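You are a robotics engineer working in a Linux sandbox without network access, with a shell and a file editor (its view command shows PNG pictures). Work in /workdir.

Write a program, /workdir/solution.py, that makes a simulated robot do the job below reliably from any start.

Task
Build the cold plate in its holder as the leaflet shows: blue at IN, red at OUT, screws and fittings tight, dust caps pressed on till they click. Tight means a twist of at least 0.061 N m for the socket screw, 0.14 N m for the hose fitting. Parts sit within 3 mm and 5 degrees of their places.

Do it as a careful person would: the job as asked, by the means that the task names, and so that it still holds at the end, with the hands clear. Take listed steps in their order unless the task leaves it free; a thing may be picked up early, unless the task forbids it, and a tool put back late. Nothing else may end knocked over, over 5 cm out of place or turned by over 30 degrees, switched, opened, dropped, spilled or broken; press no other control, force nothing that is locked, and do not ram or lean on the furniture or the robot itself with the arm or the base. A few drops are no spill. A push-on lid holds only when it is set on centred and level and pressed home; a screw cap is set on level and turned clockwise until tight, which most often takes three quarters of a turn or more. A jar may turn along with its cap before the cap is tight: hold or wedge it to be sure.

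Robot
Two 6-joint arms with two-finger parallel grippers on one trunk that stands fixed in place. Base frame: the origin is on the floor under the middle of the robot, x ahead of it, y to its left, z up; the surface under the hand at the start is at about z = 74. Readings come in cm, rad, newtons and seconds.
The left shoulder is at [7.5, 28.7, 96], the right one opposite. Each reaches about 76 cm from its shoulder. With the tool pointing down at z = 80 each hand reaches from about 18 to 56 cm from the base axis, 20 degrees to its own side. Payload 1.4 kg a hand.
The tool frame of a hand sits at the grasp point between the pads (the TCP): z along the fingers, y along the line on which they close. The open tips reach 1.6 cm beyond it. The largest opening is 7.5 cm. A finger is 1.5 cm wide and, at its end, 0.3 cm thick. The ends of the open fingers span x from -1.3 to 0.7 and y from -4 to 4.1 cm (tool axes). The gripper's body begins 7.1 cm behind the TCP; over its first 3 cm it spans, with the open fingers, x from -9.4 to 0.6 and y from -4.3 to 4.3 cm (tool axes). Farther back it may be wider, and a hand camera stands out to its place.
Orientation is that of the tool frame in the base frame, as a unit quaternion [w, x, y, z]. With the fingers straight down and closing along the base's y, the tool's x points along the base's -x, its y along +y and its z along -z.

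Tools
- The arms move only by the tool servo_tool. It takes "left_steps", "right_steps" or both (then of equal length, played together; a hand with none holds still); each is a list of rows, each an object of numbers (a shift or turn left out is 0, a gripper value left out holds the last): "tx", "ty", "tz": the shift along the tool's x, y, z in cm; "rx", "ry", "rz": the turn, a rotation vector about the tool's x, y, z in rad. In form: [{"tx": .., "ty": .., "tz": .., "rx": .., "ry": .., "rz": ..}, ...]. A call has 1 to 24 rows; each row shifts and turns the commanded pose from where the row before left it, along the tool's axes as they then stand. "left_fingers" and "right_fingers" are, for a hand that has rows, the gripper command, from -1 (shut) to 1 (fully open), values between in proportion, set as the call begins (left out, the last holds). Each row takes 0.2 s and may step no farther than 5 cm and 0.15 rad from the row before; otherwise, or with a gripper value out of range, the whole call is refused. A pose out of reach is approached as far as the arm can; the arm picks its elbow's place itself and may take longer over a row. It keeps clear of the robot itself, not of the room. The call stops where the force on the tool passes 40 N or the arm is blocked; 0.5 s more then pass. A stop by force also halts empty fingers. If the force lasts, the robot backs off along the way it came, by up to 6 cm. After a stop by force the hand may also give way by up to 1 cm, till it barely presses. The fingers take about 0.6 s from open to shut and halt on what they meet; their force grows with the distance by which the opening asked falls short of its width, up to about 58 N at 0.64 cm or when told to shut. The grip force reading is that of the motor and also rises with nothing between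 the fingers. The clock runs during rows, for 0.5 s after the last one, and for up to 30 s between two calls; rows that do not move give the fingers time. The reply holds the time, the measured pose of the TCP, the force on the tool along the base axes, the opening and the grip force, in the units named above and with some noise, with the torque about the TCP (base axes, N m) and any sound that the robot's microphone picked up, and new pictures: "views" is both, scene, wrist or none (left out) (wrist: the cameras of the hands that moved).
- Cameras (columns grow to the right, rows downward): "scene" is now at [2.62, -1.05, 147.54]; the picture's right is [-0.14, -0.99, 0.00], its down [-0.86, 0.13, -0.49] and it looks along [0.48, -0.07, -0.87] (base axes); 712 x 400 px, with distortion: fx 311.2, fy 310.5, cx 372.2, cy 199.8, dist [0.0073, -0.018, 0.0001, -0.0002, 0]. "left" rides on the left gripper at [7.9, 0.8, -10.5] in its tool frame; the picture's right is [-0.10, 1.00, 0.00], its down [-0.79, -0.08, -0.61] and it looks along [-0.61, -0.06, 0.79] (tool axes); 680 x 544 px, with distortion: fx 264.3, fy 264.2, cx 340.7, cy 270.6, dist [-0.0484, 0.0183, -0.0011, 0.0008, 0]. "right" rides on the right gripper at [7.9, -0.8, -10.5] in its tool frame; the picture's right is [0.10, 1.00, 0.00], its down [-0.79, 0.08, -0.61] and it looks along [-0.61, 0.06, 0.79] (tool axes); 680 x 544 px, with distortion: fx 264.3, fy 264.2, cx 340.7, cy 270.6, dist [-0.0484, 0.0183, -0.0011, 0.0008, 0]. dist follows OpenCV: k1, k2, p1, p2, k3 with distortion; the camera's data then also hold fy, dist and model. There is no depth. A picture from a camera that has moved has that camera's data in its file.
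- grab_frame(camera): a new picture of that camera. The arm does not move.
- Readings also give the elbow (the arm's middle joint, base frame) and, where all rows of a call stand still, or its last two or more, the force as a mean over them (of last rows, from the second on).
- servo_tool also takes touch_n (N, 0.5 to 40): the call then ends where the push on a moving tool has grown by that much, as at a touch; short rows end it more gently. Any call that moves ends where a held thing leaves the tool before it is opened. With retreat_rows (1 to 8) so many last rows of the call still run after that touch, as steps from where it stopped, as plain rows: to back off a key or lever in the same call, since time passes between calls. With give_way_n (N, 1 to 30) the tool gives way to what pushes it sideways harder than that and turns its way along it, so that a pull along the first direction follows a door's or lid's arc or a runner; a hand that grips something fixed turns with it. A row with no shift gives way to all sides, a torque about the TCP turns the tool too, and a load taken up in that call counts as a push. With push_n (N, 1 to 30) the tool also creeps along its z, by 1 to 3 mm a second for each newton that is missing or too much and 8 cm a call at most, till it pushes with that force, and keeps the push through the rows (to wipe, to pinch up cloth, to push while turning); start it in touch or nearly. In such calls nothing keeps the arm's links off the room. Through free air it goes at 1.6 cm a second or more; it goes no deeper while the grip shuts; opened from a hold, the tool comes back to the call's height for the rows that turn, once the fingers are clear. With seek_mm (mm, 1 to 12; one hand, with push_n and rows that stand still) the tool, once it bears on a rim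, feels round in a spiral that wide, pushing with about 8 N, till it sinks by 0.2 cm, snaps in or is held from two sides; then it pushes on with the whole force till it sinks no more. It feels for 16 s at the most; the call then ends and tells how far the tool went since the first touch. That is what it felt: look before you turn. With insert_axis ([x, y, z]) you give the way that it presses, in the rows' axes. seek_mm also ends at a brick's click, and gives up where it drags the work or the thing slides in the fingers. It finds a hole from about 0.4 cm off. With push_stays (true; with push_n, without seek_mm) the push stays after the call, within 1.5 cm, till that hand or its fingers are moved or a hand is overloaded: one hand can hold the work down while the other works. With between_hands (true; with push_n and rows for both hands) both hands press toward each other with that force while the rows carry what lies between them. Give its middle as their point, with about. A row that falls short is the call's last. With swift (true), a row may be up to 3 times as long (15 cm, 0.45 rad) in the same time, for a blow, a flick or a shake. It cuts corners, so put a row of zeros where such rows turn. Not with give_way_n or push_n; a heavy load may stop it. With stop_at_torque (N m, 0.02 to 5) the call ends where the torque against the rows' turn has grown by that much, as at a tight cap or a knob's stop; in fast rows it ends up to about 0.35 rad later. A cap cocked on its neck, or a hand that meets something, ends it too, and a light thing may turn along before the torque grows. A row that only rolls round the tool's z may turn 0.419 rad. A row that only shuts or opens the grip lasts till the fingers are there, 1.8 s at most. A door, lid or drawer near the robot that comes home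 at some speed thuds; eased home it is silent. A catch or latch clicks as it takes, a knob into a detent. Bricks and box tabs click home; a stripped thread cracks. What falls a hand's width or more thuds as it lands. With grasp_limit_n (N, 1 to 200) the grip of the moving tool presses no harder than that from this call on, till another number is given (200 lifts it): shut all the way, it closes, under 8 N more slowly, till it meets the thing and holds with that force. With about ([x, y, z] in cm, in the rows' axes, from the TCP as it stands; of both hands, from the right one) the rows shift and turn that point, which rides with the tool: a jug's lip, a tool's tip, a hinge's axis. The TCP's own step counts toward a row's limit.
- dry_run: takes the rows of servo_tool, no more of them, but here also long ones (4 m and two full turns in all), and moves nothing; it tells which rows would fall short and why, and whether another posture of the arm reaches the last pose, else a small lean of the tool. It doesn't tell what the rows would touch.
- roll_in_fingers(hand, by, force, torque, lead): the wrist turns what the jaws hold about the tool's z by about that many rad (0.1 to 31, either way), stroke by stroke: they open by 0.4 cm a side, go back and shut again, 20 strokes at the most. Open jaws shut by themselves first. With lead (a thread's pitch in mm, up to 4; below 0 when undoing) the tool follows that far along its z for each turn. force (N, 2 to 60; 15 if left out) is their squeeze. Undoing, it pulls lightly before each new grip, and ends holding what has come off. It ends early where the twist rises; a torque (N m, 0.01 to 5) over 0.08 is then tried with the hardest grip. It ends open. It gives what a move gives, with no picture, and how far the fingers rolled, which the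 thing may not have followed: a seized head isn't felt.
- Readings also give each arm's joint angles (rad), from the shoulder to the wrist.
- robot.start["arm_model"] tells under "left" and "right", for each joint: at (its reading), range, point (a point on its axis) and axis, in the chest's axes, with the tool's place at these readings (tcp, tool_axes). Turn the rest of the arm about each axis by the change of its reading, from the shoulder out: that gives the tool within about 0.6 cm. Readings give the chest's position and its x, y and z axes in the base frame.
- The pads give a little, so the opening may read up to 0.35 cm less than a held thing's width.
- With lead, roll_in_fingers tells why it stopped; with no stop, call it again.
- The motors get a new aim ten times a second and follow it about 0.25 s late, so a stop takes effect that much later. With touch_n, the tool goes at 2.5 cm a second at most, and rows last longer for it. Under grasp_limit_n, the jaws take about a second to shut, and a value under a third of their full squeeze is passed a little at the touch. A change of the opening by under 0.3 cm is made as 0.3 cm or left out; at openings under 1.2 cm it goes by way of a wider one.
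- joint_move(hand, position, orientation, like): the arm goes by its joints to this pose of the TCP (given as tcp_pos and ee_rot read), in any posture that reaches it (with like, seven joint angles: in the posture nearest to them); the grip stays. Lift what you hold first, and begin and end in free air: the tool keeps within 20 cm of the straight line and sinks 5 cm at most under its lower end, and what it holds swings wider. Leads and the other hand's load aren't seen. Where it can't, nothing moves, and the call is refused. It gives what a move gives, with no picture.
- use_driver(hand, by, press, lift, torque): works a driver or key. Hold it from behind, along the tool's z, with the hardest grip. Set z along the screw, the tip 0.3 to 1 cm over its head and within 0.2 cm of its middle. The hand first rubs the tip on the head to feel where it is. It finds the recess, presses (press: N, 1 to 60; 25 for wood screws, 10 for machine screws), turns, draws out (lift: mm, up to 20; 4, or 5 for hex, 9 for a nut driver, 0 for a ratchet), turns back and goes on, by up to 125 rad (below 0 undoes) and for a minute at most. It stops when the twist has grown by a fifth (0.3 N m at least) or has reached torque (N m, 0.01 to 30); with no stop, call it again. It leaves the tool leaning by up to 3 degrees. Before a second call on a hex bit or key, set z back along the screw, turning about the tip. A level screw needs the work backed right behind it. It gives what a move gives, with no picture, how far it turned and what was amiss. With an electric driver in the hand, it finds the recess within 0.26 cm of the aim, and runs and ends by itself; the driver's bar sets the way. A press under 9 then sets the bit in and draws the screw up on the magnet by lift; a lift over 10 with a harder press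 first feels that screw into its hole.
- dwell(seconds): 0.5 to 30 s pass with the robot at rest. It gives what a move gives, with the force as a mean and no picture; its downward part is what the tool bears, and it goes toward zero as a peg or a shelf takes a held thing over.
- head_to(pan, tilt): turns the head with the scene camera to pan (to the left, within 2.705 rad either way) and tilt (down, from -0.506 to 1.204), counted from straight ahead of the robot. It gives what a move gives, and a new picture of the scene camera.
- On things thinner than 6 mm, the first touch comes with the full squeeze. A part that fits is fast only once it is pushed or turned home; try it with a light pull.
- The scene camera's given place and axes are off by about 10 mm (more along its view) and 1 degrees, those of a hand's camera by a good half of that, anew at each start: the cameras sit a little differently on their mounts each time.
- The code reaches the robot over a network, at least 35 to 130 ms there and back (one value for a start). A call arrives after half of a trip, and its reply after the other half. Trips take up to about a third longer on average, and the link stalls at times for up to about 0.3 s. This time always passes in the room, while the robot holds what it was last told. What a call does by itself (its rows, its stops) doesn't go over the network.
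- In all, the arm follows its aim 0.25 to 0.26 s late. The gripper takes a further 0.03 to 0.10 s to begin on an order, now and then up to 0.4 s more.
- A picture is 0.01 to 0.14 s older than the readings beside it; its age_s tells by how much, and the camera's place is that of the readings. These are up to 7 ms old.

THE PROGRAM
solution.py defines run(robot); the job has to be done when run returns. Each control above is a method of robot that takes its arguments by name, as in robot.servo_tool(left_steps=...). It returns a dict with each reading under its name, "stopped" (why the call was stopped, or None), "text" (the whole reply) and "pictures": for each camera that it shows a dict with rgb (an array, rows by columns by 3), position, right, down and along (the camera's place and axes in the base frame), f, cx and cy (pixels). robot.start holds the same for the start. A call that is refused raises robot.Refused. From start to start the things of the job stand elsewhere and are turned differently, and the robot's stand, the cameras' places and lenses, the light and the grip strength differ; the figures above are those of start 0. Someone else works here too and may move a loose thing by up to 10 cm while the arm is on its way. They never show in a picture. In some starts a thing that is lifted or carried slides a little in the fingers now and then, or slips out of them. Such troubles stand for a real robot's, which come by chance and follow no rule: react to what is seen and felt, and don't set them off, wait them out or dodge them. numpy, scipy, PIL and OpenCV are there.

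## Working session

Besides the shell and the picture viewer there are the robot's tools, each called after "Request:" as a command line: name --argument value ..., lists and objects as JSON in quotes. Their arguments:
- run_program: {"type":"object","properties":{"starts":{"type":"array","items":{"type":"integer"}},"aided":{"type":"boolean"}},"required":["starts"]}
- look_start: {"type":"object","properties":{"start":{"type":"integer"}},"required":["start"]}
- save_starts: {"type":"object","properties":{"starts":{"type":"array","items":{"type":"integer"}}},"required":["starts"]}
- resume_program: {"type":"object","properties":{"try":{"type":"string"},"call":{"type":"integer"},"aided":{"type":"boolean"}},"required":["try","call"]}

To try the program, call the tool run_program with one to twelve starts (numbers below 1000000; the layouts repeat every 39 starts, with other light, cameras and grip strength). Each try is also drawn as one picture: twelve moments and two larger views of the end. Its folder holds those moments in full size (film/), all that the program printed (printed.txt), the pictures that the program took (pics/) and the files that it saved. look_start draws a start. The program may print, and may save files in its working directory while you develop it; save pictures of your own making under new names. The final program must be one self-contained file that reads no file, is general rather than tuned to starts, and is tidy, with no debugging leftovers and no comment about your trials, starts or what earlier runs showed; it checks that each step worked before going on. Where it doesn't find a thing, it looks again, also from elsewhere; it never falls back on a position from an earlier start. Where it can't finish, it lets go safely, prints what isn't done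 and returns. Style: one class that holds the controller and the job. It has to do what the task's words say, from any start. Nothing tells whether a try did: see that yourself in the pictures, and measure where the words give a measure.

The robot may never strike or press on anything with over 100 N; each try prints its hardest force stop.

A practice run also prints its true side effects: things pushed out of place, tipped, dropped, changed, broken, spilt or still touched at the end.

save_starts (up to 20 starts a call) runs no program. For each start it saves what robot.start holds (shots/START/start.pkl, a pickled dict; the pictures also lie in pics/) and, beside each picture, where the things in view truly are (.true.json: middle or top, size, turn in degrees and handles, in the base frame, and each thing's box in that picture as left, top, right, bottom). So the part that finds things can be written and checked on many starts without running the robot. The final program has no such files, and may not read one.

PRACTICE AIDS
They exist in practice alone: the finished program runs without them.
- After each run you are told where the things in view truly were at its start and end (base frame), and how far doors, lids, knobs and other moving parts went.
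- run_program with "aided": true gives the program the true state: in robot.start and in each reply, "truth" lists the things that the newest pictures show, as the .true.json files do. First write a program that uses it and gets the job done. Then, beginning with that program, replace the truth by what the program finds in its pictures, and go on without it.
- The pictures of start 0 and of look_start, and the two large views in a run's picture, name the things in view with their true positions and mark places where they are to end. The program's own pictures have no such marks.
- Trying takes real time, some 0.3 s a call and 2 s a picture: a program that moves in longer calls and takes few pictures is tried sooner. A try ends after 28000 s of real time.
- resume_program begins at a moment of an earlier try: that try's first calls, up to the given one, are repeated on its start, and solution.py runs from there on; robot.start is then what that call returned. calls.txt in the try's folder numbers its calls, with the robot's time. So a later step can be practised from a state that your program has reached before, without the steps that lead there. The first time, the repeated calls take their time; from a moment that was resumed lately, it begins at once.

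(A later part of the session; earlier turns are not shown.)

```bash
cd /workdir && cat src/40_motion.py src/50_sight.py
```

```text
# ----------------------------------------------------------------------------------------------
# The controller and the job
# ----------------------------------------------------------------------------------------------

STIFFNESS = np.array([8000.0, 8000.0, 8000.0, 4000.0, 1000.0, 1000.0])
FRICTION_BAND = np.array([0.0075, 0.014, 0.009, 0.008, 0.007, 0.006])
SWING_PLAY = 0.0025


class Assembler:
    """Moves the arms, finds the parts and builds the cold plate."""

    def __init__(self, robot):
        self.robot = robot
        self.now = dict(robot.start)
        self.things = []
        self.holder = None
        self.arms = {hand: SimpleNamespace(
            aim=self.motors(hand), swing=self.motors(hand)[0], way=np.ones(6), sag=np.zeros(6), band=FRICTION_BAND.copy(),
            errors=ERROR_MEAN.copy(), sightings=[], drift=np.eye(4), held=None, grasp=None) for hand in HANDS}

    # ---- readings ----------------------------------------------------------------------------

    def call(self, control, **arguments):
        reply = getattr(self.robot, control)(**arguments)
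        self.now.update(reply)
        return reply

    def motors(self, hand):
        """The motors' angles, made to agree with the tool position, which is read more finely."""
        T = pose(self.now[hand + "_tcp_pos"], Rotation.from_quat(np.roll(self.now[hand + "_ee_rot"], -1)).as_matrix())
        q = np.delete(self.now[hand + "_joint angles"], 2)
        J = jacobian(hand, q) * np.array([[100], [100], [100], [1000], [1000], [1000]])
        miss = offset(forward(hand, q), T) * (100, 100, 100, 1000, 1000, 1000)
        return q + np.linalg.solve(J.T @ J + 1e6 * np.eye(6), J.T @ miss)

    def joints(self, hand):
        """The joint angles; the first joint follows its motor only once its play is taken up."""
        arm, q = self.arms[hand], self.motors(hand)
        q[0] = arm.swing = np.clip(arm.swing, q[0] - SWING_PLAY, q[0] + SWING_PLAY)
        return q

    def tool(self, hand, q=None):
        arm = self.arms[hand]
        return arm.drift @ true_tool(hand, self.joints(hand) if q is None else q, arm.errors)[0]

    def opening(self, hand):
        return self.now[hand + "_grip_width"]

    def solve(self, hand, T):
        """The joint readings at which the true tool stands at T."""
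        arm = self.arms[hand]
        T = inverse(arm.drift) @ T
        q = joints_for(hand, T) - arm.errors[:6]
        for _ in range(2):
            slopes = true_tool(hand, np.clip(q, JOINT_LOW, JOINT_HIGH), arm.errors)[1]
            q = joints_for(hand, nudged(T, -slopes[:, 6:] @ arm.errors[6:])) - arm.errors[:6]
        return q

    # ---- motion ------------------------------------------------------------------------------

    def drive(self, hand, aims, pace=3.0, **options):
        """Sends the commanded joint angles through the aims, by pace cm a row at most."""
        arm, path = self.arms[hand], [self.arms[hand].aim]
        for aim in aims:
            probes = [forward(hand, q) for q in np.linspace(path[-1], aim, 7)]
            steps = 6 * np.array([offset(A, B) for A, B in itertools.pairwise(probes)])
            count = int(max(norm(steps[:, :3]).max() / pace, norm(steps[:, 3:]).max() / 0.135)) + 1
            path += list(np.linspace(path[-1], aim, count + 1)[1:])
        for first in range(0, len(path) - 1, 24):
            part = path[first:first + 25]
            steps = [inverse(forward(hand, a)) @ forward(hand, b) for a, b in itertools.pairwise(part)]
            rows = [dict(zip(("tx", "ty", "tz", "rx", "ry", "rz"), offset(np.eye(4), D).tolist())) for D in steps]
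            reply = self.call("servo_tool", **{hand + "_steps": rows}, **options)
            arm.aim = part[-1]
            if reply["stopped"]:
                arm.aim = self.joints(hand)
                break
        return reply

    def move(self, hand, path, pace=3.0, push=None, **options):
        """Takes the joints along a path, leading each by the lag that its friction is known to cause.

        With push (N) the tool is in touch with something, and the soft joints are wound up to press down so hard.
        """
        arm, aims = self.arms[hand], []
        last, aim, moved = self.joints(hand), arm.aim, np.zeros(6, bool)
        for q in path:
            turning = (q - last) * arm.way < -0.0008
            moving = turning | ((q - last) * arm.way > 0.0003) | (push is not None)
            arm.swing = last[0] if turning[0] else arm.swing
            arm.way = np.where(turning, -arm.way, arm.way)
            aim = np.where(moving, q + arm.sag + arm.band * arm.way, aim)
            last, moved = np.where(moving, q, last), moved | moving
            aims.append(aim - (push or 0) * jacobian(hand, q)[2] / STIFFNESS)
        reply = self.drive(hand, aims, pace, **options)
        if push is None and not reply["stopped"]:
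            short = np.clip(last - self.joints(hand), -0.03, 0.03) * moved
            arm.sag += 0.5 * short
            arm.band = np.clip(arm.band + 0.1 * short * arm.way, 0.6 * FRICTION_BAND, 1.3 * FRICTION_BAND)
        return reply

    def slide(self, hand, T, pace=1.5, **options):
        """Moves the tool to T in a straight line."""
        start = self.tool(hand)
        step = offset(start, T)
        count = int(max(norm(step[:3]) / (0.8 * pace), norm(step[3:]) / 0.11)) + 1
        path = [self.solve(hand, nudged(start, step * k / count)) for k in range(1, count + 1)]
        return self.move(hand, path, max(pace, 3.0), **options)

    def settle(self, hand, T, within=0.06, point=(0.0, 0.0, 0.0), span=3.0):
        """Comes down to T in short strokes, all alike, until a point of the tool lands within so many cm of its place.

        A turn about the vertical counts with the lever span.
        """
        path = [self.solve(hand, shifted(T, height * EZ)) for height in (0.6, 0.3, 0)]
        way = np.where(np.abs(path[2] - path[0]) > 0.0006, np.sign(path[2] - path[0]), 1)
        for attempt in range(10):
            self.move(hand, [path[0] - 0.005 * way] + path)
            miss = offset(self.tool(hand) @ pose(point), T @ pose(point))
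            if norm(miss * (1, 1, 0.3, 1, 1, span)) < within * (1 + 0.1 * attempt):
                return True
        return False

    def sink(self, hand, depth):
        """Goes on straight down from where the tool has come to rest, leaving the friction of its joints as it is."""
        arm, T = self.arms[hand], self.tool(hand)
        lead = arm.aim - self.solve(hand, T)
        self.drive(hand, [self.solve(hand, shifted(T, -d * EZ)) + lead for d in np.linspace(0, depth, int(depth / 0.2) + 2)[1:]])

    def set_fingers(self, hand, opening, force=200):
        """Opens the fingers so wide, or shuts them with a limited force, and gives the opening reached."""
        order = {hand + "_fingers": float(np.clip(opening / 3.75 - 1, -1, 1)), "grasp_limit_n": force}
        for _ in range(4):
            before = self.opening(hand)
            self.drive(hand, [self.arms[hand].aim] * 2, **order)
            if min(abs(self.opening(hand) - before), abs(self.opening(hand) - opening) - 0.15) < 0.04:
                break
        return self.opening(hand)

    # ---- keeping clear -----------------------------------------------------------------------

    def balls(self, hand, q, T, opening):
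        arm = self.arms[hand]
        local = hand_balls(hand, opening)
        return np.vstack([np.c_[apply(T, local[:, :3]), local[:, 3]],
                          arm_balls(hand, q + arm.errors[:6]) + np.r_[arm.errors[6:9], 0]])

    def surroundings(self, hand, spare=(), without=None, alone=False):
        """What a hand has to keep off. Its fingers may come near the things to spare; alone, the other arm is away."""
        gone = [arm.held for arm in self.arms.values()] + [without]
        boxes = [(thing.T @ frame, half, thing in spare) for thing in self.things if thing not in gone
                 for frame, half in thing.boxes]
        boxes += [(shifted(frame, self.arms[hand].errors[6:9]), half, False) for frame, half in ROBOT_BOXES]
        frames, halves, spared = map(np.array, zip(*boxes))
        other = OTHER[hand]
        balls = self.balls(other, self.joints(other), self.tool(other), self.opening(other))
        return SimpleNamespace(frames=frames, halves=halves, spared=spared, balls=balls[:0] if alone else balls)

    def clearance(self, hand, T, opening, around, q=None):
        """The least gap (cm) round the hand with the tool at T; below zero where the arm cannot stand so."""
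        q = self.solve(hand, T) if q is None else q
        if joint_room(q) < 0:
            return joint_room(q) - 10
        balls = self.balls(hand, q, T, opening)
        gaps = box_gaps(balls, around.frames, around.halves)
        gaps[around.spared, :FINGER_BALLS] = np.inf
        between = norm(balls[:, None, :3] - around.balls[:, :3]) - balls[:, 3:] - around.balls[:, 3]
        return min(gaps.min(), between.min(initial=99) - 1, (balls[TIP_BALLS:, 2] - balls[TIP_BALLS:, 3]).min() - TABLE)

    def passable(self, hand, path, margin, around):
        """Tells if the joint path keeps the margin, or near its ends as much as they have themselves."""
        stops = np.vstack([np.linspace(a, b, int(np.abs(b - a).max() / 0.06) + 2) for a, b in itertools.pairwise(path)])
        gaps = np.array([self.clearance(hand, self.tool(hand, q), self.opening(hand), around, np.clip(q, JOINT_LOW, JOINT_HIGH))
                         for q in stops])
        return gaps.min() >= min(margin, gaps[0] - 0.1, gaps[-1] - 0.1)

    def raised(self, hand, T, height):
        """Joints for a pose over T at that height, drawn toward the shoulder where the reach is short."""
        inward = unit((6 - T[0, 3], 30 * SIDE[hand] - T[1, 3], 0))
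        lift = max(height - T[2, 3], 0)
        options = [self.solve(hand, shifted(T, lift * (EZ + k * inward))) for k in (0, 0.25, -0.25, 0.5)]
        return np.clip(max(options, key=lambda q: min(joint_room(q), 0)), JOINT_LOW, JOINT_HIGH)

    def travel(self, hand, T, opening=None):
        """Takes the tool to T over the top of everything."""
        self.arms[hand].drift = np.eye(4)
        start, here, goal = self.joints(hand), self.tool(hand), self.solve(hand, T)
        options = {} if opening is None else {hand + "_fingers": min(opening / 3.75 - 1, 1.0)}
        floor = TABLE + (9 if self.arms[hand].held else 0)
        for margin, height in itertools.product((2.0, 0.8), (floor, TABLE + 12, TABLE + 18, TABLE + 24, TABLE + 30)):
            path = [self.raised(hand, here, height), self.raised(hand, T, height), goal]
            if joint_room(goal) > -0.08 and self.passable(hand, [start] + path, margin, self.surroundings(hand)):
                path = [q for q, end in zip(path, (here, T)) if end[2, 3] < height] + [goal]
                if not self.move(hand, path, 3.0 if self.arms[hand].held else 4.0, **options)["stopped"]:
                    return
                break
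        raise RuntimeError(f"the {hand} arm has no free way to {T[:3, 3].round(1)}")

    def park(self, hand):
        s = SIDE[hand]
        T = pose((22, 45 * s, 102), attitude(0.7 * s, 0.35))
        if norm(offset(self.tool(hand), T)) > 4:
            self.travel(hand, T)

    def bearing(self, hand, point):
        return math.atan2(point[1] - 30 * SIDE[hand], point[0] - 6)

    # ---- seeing ------------------------------------------------------------------------------

    def look(self, hand):
        """A new view from a hand's camera, with the grippers masked out."""
        arm = self.arms[hand]
        view = make_view(self.call("grab_frame", camera=hand)["pictures"][hand])
        view.q, view.opening = self.joints(hand), self.opening(hand)
        self.place_view(hand, view)
        self.mask(view, self.tool(OTHER[hand]), gripper_hulls(self.opening(OTHER[hand])))
        if arm.held:
            arm.held.T = view.tool @ arm.grasp
        return view

    def place_view(self, hand, view):
        errors = self.arms[hand].errors
        view.tool = self.arms[hand].drift @ true_tool(hand, view.q, errors)[0]
        view.T = view.tool @ camera_mount(hand, errors)
        view.hidden[4:-4, 4:-4] = 0
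        self.mask(view, view.tool, gripper_hulls(view.opening))

    @staticmethod
    def mask(view, T, hulls):
        for hull in hulls:
            points = apply(T, hull)
            pixels = project(view, points[(points - view.T[:3, 3]) @ view.T[:3, 2] > 1])
            if len(pixels) > 2:
                outline = cv2.convexHull(np.rint(pixels).astype(np.int32))
                cv2.fillConvexPoly(view.hidden, outline, 255)
                cv2.polylines(view.hidden, [outline], True, 255, 3)

    def outlook(self, hand, point, heading, lean, distance):
        """The clear tool pose nearest to that heading and lean from which the camera sees the point past the fingers."""
        radial = self.bearing(hand, point)
        for share, extra in sorted(itertools.product((1, 0.7, 0.4, 0), (0, 0.15, -0.15, 0.3, -0.3, 0.5, -0.5, 0.7, -0.7)),
                                   key=lambda option: abs(option[1]) - option[0]):
            T = pose(point, attitude(radial + share * wrap(heading - radial), lean + extra)) @ pose((-2.5, 0, -distance))
            if self.solve(hand, T)[2] > 0.7 and self.clearance(hand, T, 7.5, self.surroundings(hand)) > 2.5:
                return T
        return None

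    def vantage(self, hand, point, wish, distance, subject=None):
        """Takes a hand's camera to where it sees the point, along the line of sight that wish rates best; tells if it could."""
        around = self.surroundings(hand)
        boxes = [(t.T @ frame, half) for t in self.things if t is not subject for frame, half in t.boxes]
        options = itertools.product(self.bearing(hand, point) + np.arange(-1.2, 1.3, 0.3), np.arange(-0.5, 1, 0.15),
                                    ((-0.2, 0), (-0.45, 0), (-0.3, 0.55), (-0.3, -0.55)), (1, 1.2, 1.5))
        sights, poses = zip(*((attitude(heading, lean) @ unit((*ray, 1)) * distance * stretch, pose(point, attitude(heading, lean)))
                              for heading, lean, ray, stretch in options))
        sights, poses = np.array(sights), np.array(poses) @ pose(-CAMERA)
        poses[:, :3, 3] -= sights
        merits = (wish(unit(sights)) - norm(sights) / distance + 0.25 * self.comfort(hand, poses)
                  - 0.06 * norm(joints_for(hand, poses) - self.joints(hand)))
        for k in np.argsort(-merits)[:np.isfinite(merits).sum()]:
            line = point - np.outer(np.arange(2, norm(sights[k])), unit(sights[k]))
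            if (np.all(norm(line[:, None] - around.balls[:, :3]) > around.balls[:, 3] + 0.8)
                    and obstructed(point - sights[k], ring_edge(point + 0.2 * EZ, 0.6, ANY, 6)[:, :3], boxes).mean() < 0.4
                    and self.clearance(hand, poses[k], 7.5, around) > 2):
                self.travel(hand, poses[k], 7.5)
                return True
        return False

    def witness(self, hand, point):
        """Brings a hand's camera to see the point across the other one's line of sight; tells if it could."""
        other = self.tool(OTHER[hand])
        return self.vantage(hand, point, lambda rays: 1.5 * np.abs(rays @ other[:3, 1]) - 2 * np.maximum(rays[:, 2] + 0.5, 0),
                            17, self.arms[OTHER[hand]].held)

    def calibrate(self, hand):
        """Learns where the camera and the fingers truly are, from views of the fingers and of the holder."""
        arm, centre, views = self.arms[hand], self.holder.T[:3, 3], []
        radial = self.bearing(hand, centre)
        for turn, lean, distance, aside in ((0, 0.3, 19, 0), (0.3, 0.1, 14, 12), (1.2, 0.5, 13, 0), (0.4, 0.85, 14, 0),
                                            (-0.6, 0.8, 14, 0), (-1.2, 0.4, 13, 0), (-0.3, 0.4, 12, -6), (0, 0.5, 11, 0)):
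            T = self.outlook(hand, centre + EY * aside * SIDE[hand], radial + turn * SIDE[hand], lean, distance)
            if T is not None:
                self.travel(hand, T)
                views.append(self.look(hand))
        self.calibrate_mount(hand, views)
        for view in views + views[:2]:
            self.place_view(hand, view)
            guesses = [nudged(self.holder.T, np.r_[np.zeros(5), turn]) for turn in (0, 0.05, -0.05, 0.1, -0.1)]
            guesses = [T for _, T in sweep(view, guesses, holder_outline, 5)] if len(arm.sightings) < 3 else guesses
            fits = [fit_pose([view], T, holder_outline, (2, 2, 2, 0.1, 0.1, 0.1), (14, 8, 4, 2, 2)) for T in guesses[:2]]
            fit = max(fits, key=lambda fit: fit.score, default=None)
            if fit and fit.score > 0.6 and fit.count > 120 and not any(s.q is view.q for s in arm.sightings):
                self.learn(hand, view, fit, self.holder.T)
        if len(arm.sightings) < 5:
            raise RuntimeError(f"the {hand} camera does not make out the holder")

    def calibrate_mount(self, hand, views):
        """The fingers stay dark in every view while the background changes, so the brightest pixels outline them."""
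        edges = finger_outline(views[0].opening)
        first = views[0]
        picture = dict(rgb=200 * np.sort([view.image for view in views], 0)[len(views) // 2:].mean(0),
                       f=first.f[0], fy=first.f[1], cx=first.c[0], cy=first.c[1], dist=first.dist)
        view = make_view(picture, camera_mount(hand, ERROR_MEAN))
        view.q = None
        guesses = sweep(view, [pose(view.T[:3, 2] * depth) for depth in np.arange(-1.5, 1.6, 0.3)], lambda eye: edges, 2.2)
        fits = [fit_pose([view], T, lambda eye: edges, (1, 1, 1, 0.02, 0.02, 0.02), (14, 8, 4, 2, 2)) for _, T in guesses[:4]]
        fit = max(fits, key=lambda fit: fit.score)
        if fit.score < 0.6:
            raise RuntimeError(f"the {hand} camera does not make out its fingers")
        self.learn(hand, view, fit, np.eye(4))

    def learn(self, hand, view, fit, T):
        """Adds a sighting of something that is known to stand at T, and fits the arm's errors to all sightings."""
        arm = self.arms[hand]
        arm.sightings.append(SimpleNamespace(q=view.q, relative=inverse(view.T) @ fit.T, T=T,
                                             noise=np.linalg.inv(fit.info + 1e-3 * np.eye(6))))
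        for _ in range(3):
            info = np.diag(ERROR_SPREAD ** -2.0)
            pull = info @ (ERROR_MEAN - arm.errors)
            for sighting in arm.sightings:
                tool, slopes = np.eye(4), np.zeros((6, len(ERROR_MEAN)))
                if sighting.q is not None:
                    tool, slopes = true_tool(hand, sighting.q, arm.errors)
                camera = tool @ camera_mount(hand, arm.errors)
                seen = camera @ sighting.relative
                J = lever(seen[:3, 3] - tool[:3, 3]) @ slopes
                J[:, -6:] = lever(seen[:3, 3] - camera[:3, 3]) @ np.kron(np.eye(2), tool[:3, :3])
                weighted = np.linalg.solve(sighting.noise + 1e-6 * J[:, :6] @ J[:, :6].T, J).T
                info, pull = info + weighted @ J, pull + weighted @ offset(seen, sighting.T)
            arm.errors = arm.errors + np.linalg.solve(info, pull)

    def outline(self, *things, at=None):
        """The outline of the things, in the first one's frame, less what other things hide."""
        into, pieces = inverse(things[0].T), []
        for thing in things:
            local = inverse(thing.T if at is None else at)
            boxes = [(local @ t.T @ frame, half) for t in self.things if t is not thing for frame, half in t.boxes]
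            pieces.append((thing.shape, into @ thing.T, [box for box in boxes if norm(box[0][:3, 3]) < 13]))

        def edges_from(eye):
            found = []
            for shape, T, boxes in pieces:
                local = apply(inverse(T), eye)
                edges = shape.outline(local)
                edges = edges[~obstructed(local, edges[:, :3], boxes)] if boxes else edges
                found.append(np.hstack([apply(T, edges[:, :3]), edges[:, 3:6] @ T[:3, :3].T,
                                        edges[:, 6:9] @ T[:3, :3].T, edges[:, 9:]]))
            return np.vstack(found)
        return edges_from

    def anchor(self, hand, view):
        """Puts a view right by the holder and the topmost plate in it, and with it the arm's place nearby."""
        arm = self.arms[hand]
        plate = sorted((t for t in self.things if t.fitted and t.shape.half == PLATE), key=lambda t: t.T[2, 3])[-1:]
        for things, spread, reaches in (([self.holder] + plate, (0.1, 0.1, 0.1, 0.004, 0.004, 0.004), (8, 4, 2, 2)),
                                        (plate, (0.05, 0.05, 0.02, 0.001, 0.001, 0.005), (3, 2))):
            fit = things and fit_pose([view], things[0].T, self.outline(*things), spread, reaches)
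            if fit and fit.score > 0.5 and fit.count > 40:
                fix = things[0].T @ inverse(fit.T)
                arm.drift, view.T, view.tool = fix @ arm.drift, fix @ view.T, fix @ view.tool
        if arm.held:
            arm.held.T = view.tool @ arm.grasp
        return view

    def match(self, thing, views, guesses, radius, spread, basis=np.eye(6)):
        """The best fit of a thing to the views, from guesses that may be so many cm off in the last view."""
        return best_fit(views, guesses, thing.shape, radius, spread, basis, lambda T: self.outline(thing, at=T))

    def find(self, thing, view):
        """Refines where a loose thing lies; tells if it is still there."""
        fit = self.match(thing, [view], [thing.T], 0.4, (0.12, 0.12, 0.12, 0.01, 0.01, 0.05))
        if fit.score > 0.4:
            thing.T = fit.T
        return fit.score > 0.4

    def check_grasp(self, hand, *views):
        """Measures how the held part sits in the fingers, and gives the fit's score; the last view is the hand's own.

        One view tells little about depth, so it changes the grasp only where the part has plainly slid.
        """
        arm, tool = self.arms[hand], views[-1].tool
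        pinch = apply(tool, PINCH)
        basis = lever(arm.held.T[:3, 3] - pinch) @ np.kron(np.eye(2), tool[:3, :3])
        loose = (0.2, 0.08, 0.2, 0.03, 0.1, 0.02)
        fit = fit_pose(views, arm.held.T, self.outline(arm.held),
                       loose if len(views) > 1 else (0.02, 0.02, 0.02, 0.01, 0.015, 0.01), (5, 3, 2, 2), basis)
        if fit.score < 0.65:
            guesses = [turned_about(arm.held.T, pinch, tool[:3, 1] * turn) for turn in np.arange(-0.3, 0.31, 0.06)]
            slid = self.match(arm.held, views, guesses, 0.8, loose, basis)
            fit = slid if slid.score > fit.score + 0.1 else fit
        if fit.score > 0.35:
            arm.held.T, arm.grasp = fit.T, inverse(tool) @ fit.T
        return fit.score
```

```bash
cd /workdir && cat src/55_survey.py src/60_handling.py; cat dev/dev.py
```

```text
    # ---- finding things ----------------------------------------------------------------------

    def find_bench(self):
        """Finds the holder, and with it what is bolted round it, and the two leaflets, from the head's camera."""
        level = np.eye(6)[:, (0, 1, 5)]
        for pan, tilt in ((0.05, 0.95), (0.4, 0.8), (-0.4, 0.8)):
            views = [make_view(self.call("head_to", pan=pan, tilt=tilt)["pictures"]["scene"])]
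            guesses = [flat(x, y, TABLE, turn) for x in (35, 48, 62) for y in (-20, 0, 20) for turn in (0, 0.12, -0.12)]
            fit = best_fit(views, guesses, SHAPES["holder"], 12, (2, 2, 0.1), level)
            if fit.score > 0.5:
                break
        else:
            raise RuntimeError("the holder is not to be seen")
        self.holder = make_thing("holder", fit.T)
        self.holder.fitted = True
        self.things = [self.holder, make_thing("fixtures", fit.T, FIXTURES)]
        for y, facing in ((25, 0), (-23, math.pi)):
            guesses = [fit.T @ flat(x, y, z, facing + turn) for x in (18, 27) for z in (-2.5, 0, 2.5)
                       for turn in np.arange(-0.3, 0.31, 0.03)]
            T = best_fit(views, guesses, SHAPES["leaflet"], 10, (2, 2, 2, 0.02, 0.02, 0.1)).T
            self.things.append(make_thing("leaflet", flat(*on_level(views[0].T[:3, 3], T[:3, 3], TABLE), yaw_of(T[:3, 0]))))

    def spots(self, kind, views):
        """How strongly, and where, the views show the colour of such a part with no known thing to explain it."""
        shape, step = SHAPES[kind], 0.25
        x, y = np.meshgrid(np.arange(BENCH_EDGE + 0.5, 24, step), np.arange(-44, 52, step))
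        grid = apply(self.holder.T, np.stack([x, y, np.full_like(x, 1.0 if shape.hues else 0.3)], -1))
        total, weight = np.zeros_like(x), np.full_like(x, 3e-4)
        for view in views:
            bare, plain = (SimpleNamespace(**{**vars(view), "hidden": view.hidden.copy()}) for _ in range(2))
            for thing in self.things:
                self.mask(bare, thing.T, box_hulls(thing.boxes, 1.2 if thing.kind == "leaflet" else 0.2))
                self.mask(plain, thing.T, box_hulls(COLOURED.get(thing.kind, thing.boxes), 0.4))
            pixels = project(view, grid)
            table = sample(bare.hidden, pixels, 255) == 0
            if table.sum() > 200:
                cue = colour_cue(view.image / np.median(sample(view.image, pixels)[table], 0), shape.hues)
                trust = (sample(plain.hidden, pixels, 255) == 0 if shape.hues else table) / norm(grid - view.T[:3, 3]) ** 2
                total, weight = total + trust * sample(cue, pixels), weight + trust
        evidence, found = cv2.GaussianBlur(total / weight, (0, 0), max(0.5 * shape.half[0], 0.6) / step), []
        self.ev[kind] = evidence.copy(), total / weight
        while evidence.max() > 0.06 and len(found) < PARTS[kind] + 2:
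            found.append((evidence.max(), grid[np.unravel_index(evidence.argmax(), evidence.shape)]))
            evidence[norm(grid - found[-1][1]) < shape.half[0] + 1.7] = 0
        return found

    def identify(self, kind, guesses, views):
        """Fits a part near the guesses to the two views that show that place best."""
        thing = make_thing(kind, guesses[0])
        points = ring_edge(middle(thing), thing.shape.half[0] + 1, ANY)[:, :3]
        boxes = [(t.T @ frame, half) for t in self.things for frame, half in t.boxes]

        def merit(view):
            shown = (sample(view.hidden, project(view, points), 255) == 0) & ~obstructed(view.T[:3, 3], points, boxes)
            sight = view.T[:3, 3] - middle(thing)
            return shown.mean() ** 2 * sight[2] / norm(sight) ** 2
        best = [view for view in sorted(views, key=merit)[-2:] if merit(view) >= 0.4 * max(map(merit, views))]
        return self.match(thing, best, guesses, 0.7 + 0.5 * thing.shape.half[0], RESTING)

    def survey(self, views):
        """Looks in the views for every part that is not accounted for."""
        for kind, count in PARTS.items():
            if len(self.known(kind)) >= count:
                continue
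            places = [(evidence, likely_poses(kind, spot, self.floor(spot))) for evidence, spot in self.spots(kind, views)]
            if kind == "screw":
                places += [(0.15, [self.holder.T @ pose((x, y, 0.35))]) for x, y in RACK_HOLES]
            fits = [self.identify(kind, guesses, views) for _, guesses in places]
            for fit, (evidence, _) in zip(fits, places):
                fit.ev, fit.raw = evidence, fit.score
                fit.score += 1.5 * min(evidence - 0.3, 0) + 0.1 * fit.sign
            self.trace(kind, fits)
            for fit in sorted(fits, key=lambda fit: -fit.score):
                thing = make_thing(kind, fit.T)
                apart = all(norm(middle(thing) - middle(t)) > 0.8 for t in self.things if t.shape)
                if fit.score > 0.35 and apart and len(self.known(kind)) < count:
                    self.things.append(thing)

    def known(self, kind):
        return [thing for thing in self.things if thing.kind == kind]

    def floor(self, spot):
        """The height of what a loose part rests on at that spot."""
        return max([TABLE] + [t.T[2, 3] + t.shape.height for t in self.things
                              if t.fitted and np.all(np.abs(apply(inverse(t.T), spot)[:2]) < t.shape.half)])
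    # ---- taking and setting down -------------------------------------------------------------

    def comfort(self, hand, T):
        """How well the arm stands with the tool at each pose; minus infinity where it cannot."""
        errors = self.arms[hand].errors
        q = joints_for(hand, pose(-errors[6:9]) @ T) - errors[:6]
        room = joint_room(q)
        return np.where(room > 0.04, 4 * np.minimum(room, 0.3) + 1.5 * np.minimum(q[..., 2], 1.2), -np.inf)

    def ease(self, hand, T, opening, around):
        """How well the hand can work at T and leave it upward; minus infinity where it cannot."""
        if self.comfort(hand, T) < 0 or abs(T[2, 1]) > 0.2:
            return -np.inf
        errors = self.arms[hand].errors
        gap = min(self.clearance(hand, S, opening, around, joints_for(hand, shifted(S, -errors[6:9])) - errors[:6])
                  for S in (T, shifted(T, 3.5 * EZ)))
        return self.comfort(hand, T) + 2.5 * math.sqrt(min(gap, 1.2)) if gap > 0.1 else -np.inf

    def grips(self, thing, around, goals=None):
        """The grips that a hand can have on a thing where it lies, or else that serve to set it at one of the goals."""
        found, ways, round_ = [], grip_ways(thing), thing.shape.profile and standing(thing)
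        for hand, lean in itertools.product(HANDS, np.arange(-0.62, 0.9, 0.05)):
            options = []
            for number, way in enumerate(ways[:1] if goals and round_ else ways):
                hold = inverse(thing.T) @ grip_pose(way.point, way.tips, way.heading, lean)
                poses = np.array(goals or [thing.T]) @ hold
                poses = poses[self.comfort(hand, poses) > 0]
                for play in (1.6, 0.7) if not goals else () if way.flaw else (0.6,):
                    opening = min(way.width + play + 3 * way.skew, 7.5)
                    merit = max((self.ease(hand, T, opening, around[hand]) for T in poses), default=-np.inf)
                    if merit > 0:
                        options.append(SimpleNamespace(merit=merit + play - way.flaw - 0.7 * abs(lean - 0.1), hand=hand, way=number,
                                                       lean=lean, hold=hold, width=way.width, opening=opening, flaw=way.flaw,
                                                       skew=way.skew))
                        break
            found += sorted(options, key=lambda grip: -grip.merit)[:1 if round_ else None]
        return found

    def free_places(self, thing):
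        """Poses on the table's free parts, each in many directions, at the base frame's height."""
        x, y = self.holder.T[:2, 3]
        spots = np.array([(x + a, y + b, TABLE + 1, math.hypot(*thing.shape.half)) for a in np.arange(-17, 9, 2.5)
                          for b in np.arange(-36, 42, 2.5)])
        around = self.surroundings("left", without=thing)
        spots = spots[(box_gaps(spots, around.frames, around.halves).min(0) > 2.2) & (spots[:, 0] - spots[:, 3] > x - 19)]
        return np.array([flat(a, b, 0, turn) for a, b, _, _ in spots for turn in np.arange(0, 6.28, 0.262)])

    def best_grip(self, grips, T, comforts, around):
        """Of the grips that come easiest with the thing at T, the first that is clear there, with its merit."""
        merits = comforts + [grip.merit for grip in grips]
        for k in np.argsort(-merits)[:5]:
            merit = grips[k].merit + self.ease(grips[k].hand, T @ grips[k].hold, grips[k].width + 2.5, around[grips[k].hand])
            if merit > 0:
                return merit, grips[k]
        return -np.inf, None

    def detour(self, thing, starts, goals, around, at_goal):
        """A grip and a place on the table to put the thing: if there is one, a place from which it can reach a goal."""
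        free = self.free_places(thing)
        for onward, rest in itertools.product((goals, None), resting_poses(thing)):
            legs = [sorted(starts, key=lambda grip: -grip.merit)[:60]] + ([self.grips(make_thing(thing.kind, rest), at_goal, goals)] if onward else [])
            if not all(legs) or not len(free):
                continue
            places, routes = free @ rest, []
            comforts = [np.array([self.comfort(grip.hand, places @ grip.hold) for grip in leg]) for leg in legs]
            hopes = sum((comfort.T + [grip.merit for grip in leg]).max(1) for comfort, leg in zip(comforts, legs))
            central = 0 if onward else -0.2 * np.abs(places[:, 1, 3])
            for k in np.argsort(-hopes - central)[:np.isfinite(hopes).sum()]:
                picks = [self.best_grip(leg, places[k], comfort[:, k], around) for comfort, leg in zip(comforts, legs)]
                if all(grip for _, grip in picks):
                    routes.append((sum(merit for merit, _ in picks), picks[0][1], places[k]))
                if len(routes) == 25:
                    break
            if routes:
                return max(routes, key=lambda route: route[0])[1:]
        return None, None

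    def plan(self, thing, goals):
        """The best grip on the thing and, unless that serves for a goal, the place to put it down on the way."""
        around, at_goal = ({hand: self.surroundings(hand, spare, thing, alone=True) for hand in HANDS}
                           for spare in ((), [t for t in self.things if t.fitted]))
        starts = self.grips(thing, around)
        routes = [(grip.merit + self.ease(grip.hand, goal @ grip.hold, grip.width + 0.6, at_goal[grip.hand]), grip)
                  for grip in starts if not grip.flaw for goal in goals]
        merit, grip = max(routes, key=lambda route: route[0], default=(-np.inf, None))
        return (grip, None) if merit > 0 else self.detour(thing, starts, goals, around, at_goal)

    @staticmethod
    def planned_grip(thing, grip):
        way = grip_ways(thing)[grip.way]
        return grip_pose(way.point, way.tips, way.heading, grip.lean)

    def inspect(self, thing):
        """Measures how a loose thing lies, in two close views from the nearer hand; tells if it is there."""
        centre, shape = middle(thing), thing.shape
        hand = "left" if centre[1] > 0 else "right"
        self.park(OTHER[hand])
        if not self.vantage(hand, centre, lambda rays: -2 * rays[:, 2], 15.5 + 0.7 * shape.half[0], thing):
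            return False
        views = [self.look(hand)]
        guesses = [thing.T] + likely_poses(thing.kind, centre, self.floor(centre))
        axis, first = self.match(thing, views, guesses, 1.5, RESTING).T[:3, 2], unit(centre - views[0].T[:3, 3])
        if self.vantage(hand, centre, lambda rays: (4 * np.minimum(norm(rays - first), 0.6) - rays[:, 2]
                                                    + 2 * np.minimum(np.abs(rays @ axis), 0.55)), 16 + shape.half[0], thing):
            views.append(self.look(hand))
        fit = self.match(thing, views, guesses, 1.5, (0.5, 0.5, 0.3, 0.06, 0.06, 0.2))
        if fit.score > 0.45:
            thing.T = fit.T
        return fit.score > 0.45

    def take(self, thing, grip):
        """Picks the thing up; tells if the hand holds it."""
        hand, arm = grip.hand, self.arms[grip.hand]
        self.park(OTHER[hand])
        self.travel(hand, shifted(self.planned_grip(thing, grip), 3.5 * EZ), max(grip.opening, 4))
        if not self.find(thing, self.look(hand)):
            return False
        self.set_fingers(hand, grip.opening)
        self.settle(hand, shifted(self.planned_grip(thing, grip), 1.2 * EZ), 0.25, PINCH, 0)
        if not self.find(thing, self.look(hand)):
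            return False
        T = self.planned_grip(thing, grip)
        self.settle(hand, shifted(T, 0.2 * EZ), 0.12, PINCH, 0)
        self.lower(hand, T[2, 3], 0.4)
        width = self.set_fingers(hand, 0, thing.shape.squeeze)
        if max(grip.width - 0.45, 0.15) < width < grip.width + 0.25 + 3 * grip.skew:
            arm.held, arm.grasp = thing, inverse(self.tool(hand)) @ thing.T
            if width < grip.width + 0.1:
                arm.grasp = squared_up(thing, arm.grasp)
        else:
            self.set_fingers(hand, grip.opening)
        self.slide(hand, shifted(T, 3.5 * EZ), 1.0)
        return arm.held is not None

    def release(self, hand, gap=0.6):
        """Lets go without a jerk and draws the hand up."""
        arm = self.arms[hand]
        T = self.tool(hand)
        self.drive(hand, [self.joints(hand) + arm.sag])
        self.set_fingers(hand, self.opening(hand) + gap)
        if arm.held:
            arm.held.T, arm.held = T @ arm.grasp, None
        self.slide(hand, shifted(T, 3.5 * EZ), 1.0)

    def line_up(self, hand, hover, eyes, within):
        """Brings the held part to the hover pose, as the cameras of these hands see it; tells if it got there."""
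        arm = self.arms[hand]
        span = 0 if arm.held.shape.profile else 0.8 * arm.held.shape.half[0]
        for attempt in range(6):
            if self.check_grasp(hand, *(self.anchor(eye, self.look(eye)) for eye in eyes)) < 0.35:
                return False
            if attempt and norm(offset(arm.held.T, hover) * (1, 1, 0.2, 1, 1, span)) < within * (1.2 + 0.1 * attempt):
                return True
            self.settle(hand, hover @ inverse(arm.grasp), within, arm.grasp[:3, 3], span)
        return False

    def lower(self, hand, height, give=0.8):
        """Lets the tool down to that height, or until it trails its aim by so much; gives the height reached."""
        aimed = reached = self.tool(hand)[2, 3]
        while reached > height + 0.05 and aimed > reached - give:
            step = np.clip(reached - height, 0.25, 0.5)
            self.sink(hand, step)
            aimed, reached = aimed - step, self.tool(hand)[2, 3]
        return reached

    def circle(self, hand, T, radius, push):
        steps = [radius * rot(EZ * angle)[:, 0] for angle in np.arange(0, 6.3, 0.52)] + [0]
        self.move(hand, [self.solve(hand, shifted(T, step)) for step in steps], push=push)



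import pickle,os,time,traceback
np.set_printoptions(precision=2,suppress=True,linewidth=200)
rad=np.radians;T0=time.time()
def P(p,hd,ln): return pose(p,attitude(rad(hd),rad(ln)))
def fm(T):
    z=T[:3,2];return f"({T[0,3]:.2f},{T[1,3]:.2f},{T[2,3]:.2f}|y{np.degrees(yaw_of(T[:3,0])):.1f} t{np.degrees(np.arccos(np.clip(z[2],-1,1))):.1f}@{np.degrees(yaw_of(z)):.0f})"
KIND={'copper base plate':'base','skived fin insert':'fin','fibre gasket':'gasket','manifold block':'manifold','socket screw':'screw','hose fitting':'blue fitting','dust cap':'blue cap'}
class Dev(Assembler):
    def __init__(s,robot):
        s.n=0;s.saved=[];super().__init__(robot)
    def say(s,*a):
        with open('o.txt','a') as f: print(f'[{s.n}]',*a,file=f)
        with open('time.txt','a') as f: print(s.n,round(time.time()-T0),s.now.get('clock'),a[0] if a else '',file=f)
    def call(s,c,**k):
        o=super().call(c,**k);s.n+=1
        with open('t.txt','a') as f: print(f'[{s.n}]',c,{a:(len(b) if 'steps' in a else b) for a,b in k.items()},o.get('text','').replace('\n',' | '),file=f)
        if o.get('stopped'): s.say('STOPPED',o['stopped'])
        x=[l for l in o.get('text','').split('\n') if not l.startswith(('left','right','stopped','chest','head pan','clock','taken'))]
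        if x: s.say('TEXT',x,[k for k in o if not k.startswith(('left','right','chest','head pan','clock','text','stopped','pictures','truth'))])
        return o
    def keep(s,v,**k):
        d={a:b for a,b in vars(v).items() if a not in('image','slopes','hidden')}
        d.update(k,png=cv2.imencode('.png',np.clip(np.rint(v.image*200),0,255).astype(np.uint8))[1],mask=cv2.imencode('.png',v.hidden)[1],n=s.n,truth=s.now.get('truth'))
        os.makedirs('v',exist_ok=True);pickle.dump(d,open(f'v/{s.n}.pkl','wb'))
    def look(s,h):
        v=super().look(h);v.n=s.n;s.keep(v,hand=h,things=[(t.kind,t.T.copy()) for t in s.things]);return v
    def learn(s,h,v,fit,T):
        super().learn(h,v,fit,T)
        if s.verbose: s.say('learn',h,round(fit.score,2),fit.count,offset(T,fit.T)*[10,10,10,57,57,57])
    verbose=True;ev={}
    def trace(s,*a):pass
    def checkpoint(s,name):
        sh=[t.shape for t in s.things]
        for t in s.things:t.shape=None
        pickle.dump({k:v for k,v in vars(s).items() if k not in('robot','now')},open(f'ck_{name}.pkl','wb'));s.say('CHECKPOINT',name)
        for t,x in zip(s.things,sh):t.shape=x
    def restore(s,f):
        vars(s).update(pickle.load(open(f,'rb')))
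        for h,a in s.arms.items():
            if len(a.errors)==52:a.errors=np.delete(a.errors,45);a.swing=s.motors(h)[0]-a.way[0];a.band[0]=.0075
        for t in s.things:
            t.shape=SHAPES.get(t.kind);d=dict(vars(t));vars(t).clear();vars(t).update({'mark':object(),**d})
        s.holder.fitted=True
    def truth_survey(s):
        for h in HANDS:s.park(h)
        o=s.call('head_to',pan=0.05,tilt=1.0);s.keep(make_view(o['pictures']['scene']),hand='scene');s.from_truth(o['truth'])
    def from_truth(s,truth):
        s.things=[]
        for t in truth:
            c=np.array(t['centre']);k=KIND.get(t['name']);y=rad(t['yaw'])
            if k=='gasket':
                H=c*[1,1,0]+[12,-18,74];s.holder=make_thing('holder',pose(H));s.things.append(s.holder);s.holder.fitted=True
                s.things.append(make_thing('fixture',pose(H),FIXTURES))
                s.things.append(make_thing('fixture',pose(H+(25,-23,0)),[block((9,21),26.5)]))
            if t['name']=='cold plate leaflet':s.things.append(make_thing('fixture',flat(*c[:2],74,y+np.pi/2)@pose((-9.65,0,0),rot(EY*.47)),[block((2,21),30,(2,0))]))
            if k and SHAPES[k].profile:s.things.append(make_thing(k,lying(c,y,rad(t['tilt']),SHAPES[k].height)))
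            elif k:s.things.append(make_thing(k,flat(*c[:2],t['foot_top_z'][0],y)))
        s.say([(t.kind,fm(t.T)) for t in s.things if t.shape])
def run(robot):
    s=Dev(robot)
    try: main(s)
    except Exception: s.say(traceback.format_exc()[-900:])
def logged(name,f=lambda r:r):
    def g(s,*a,**k):
        n=s.n;r=getattr(Assembler,name)(s,*a,**k);s.say(name,f(s,r,n,*a));return r
    setattr(Dev,name,g)
U=np.array([10,10,10,57.3,57.3,57.3])
def fo(A,B): return ' '.join(f'{x:.1f}' for x in offset(A,B)*U)
logged('match',lambda s,r,n,t,*a:f'{t.kind} {r.score:.2f} n{r.count} d {fo(t.T,r.T)}')
logged('plan',lambda s,r,n,t,*a:r[0] and f'{t.kind} {fm(t.T)} {r[0].hand} way{r[0].way} lean{np.degrees(r[0].lean):.0f} m{r[0].merit:.2f} '+(f'VIA {fm(r[1])}' if r[1] is not None else ''))
logged('settle',lambda s,r,n,h,T,*a:f'{r} {s.n-n} calls {fo(T,s.tool(h))}')
logged('lower',lambda s,r,n,*a:f'{r:.2f} {s.n-n} calls')
logged('take',lambda s,r,n,t,p:f'{r} w{s.opening(p.hand)}')
def tr(s,h,ks):
    s.call('grab_frame',camera=h);s.say([(KIND[x['name']],x['centre'],x['yaw'],x['tilt'],x['foot_top_z']) for x in s.now['truth'] if KIND.get(x['name']) in ks and norm(x['centre']-s.holder.T[:3,3])<9])
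def _cg(s,h,*v):
    g=s.arms[h].grasp;r=Assembler.check_grasp(s,h,*v);s.say('grasp',round(r,2),len(v),fo(g,s.arms[h].grasp),fm(s.arms[h].held.T));return r
Dev.check_grasp=_cg
```

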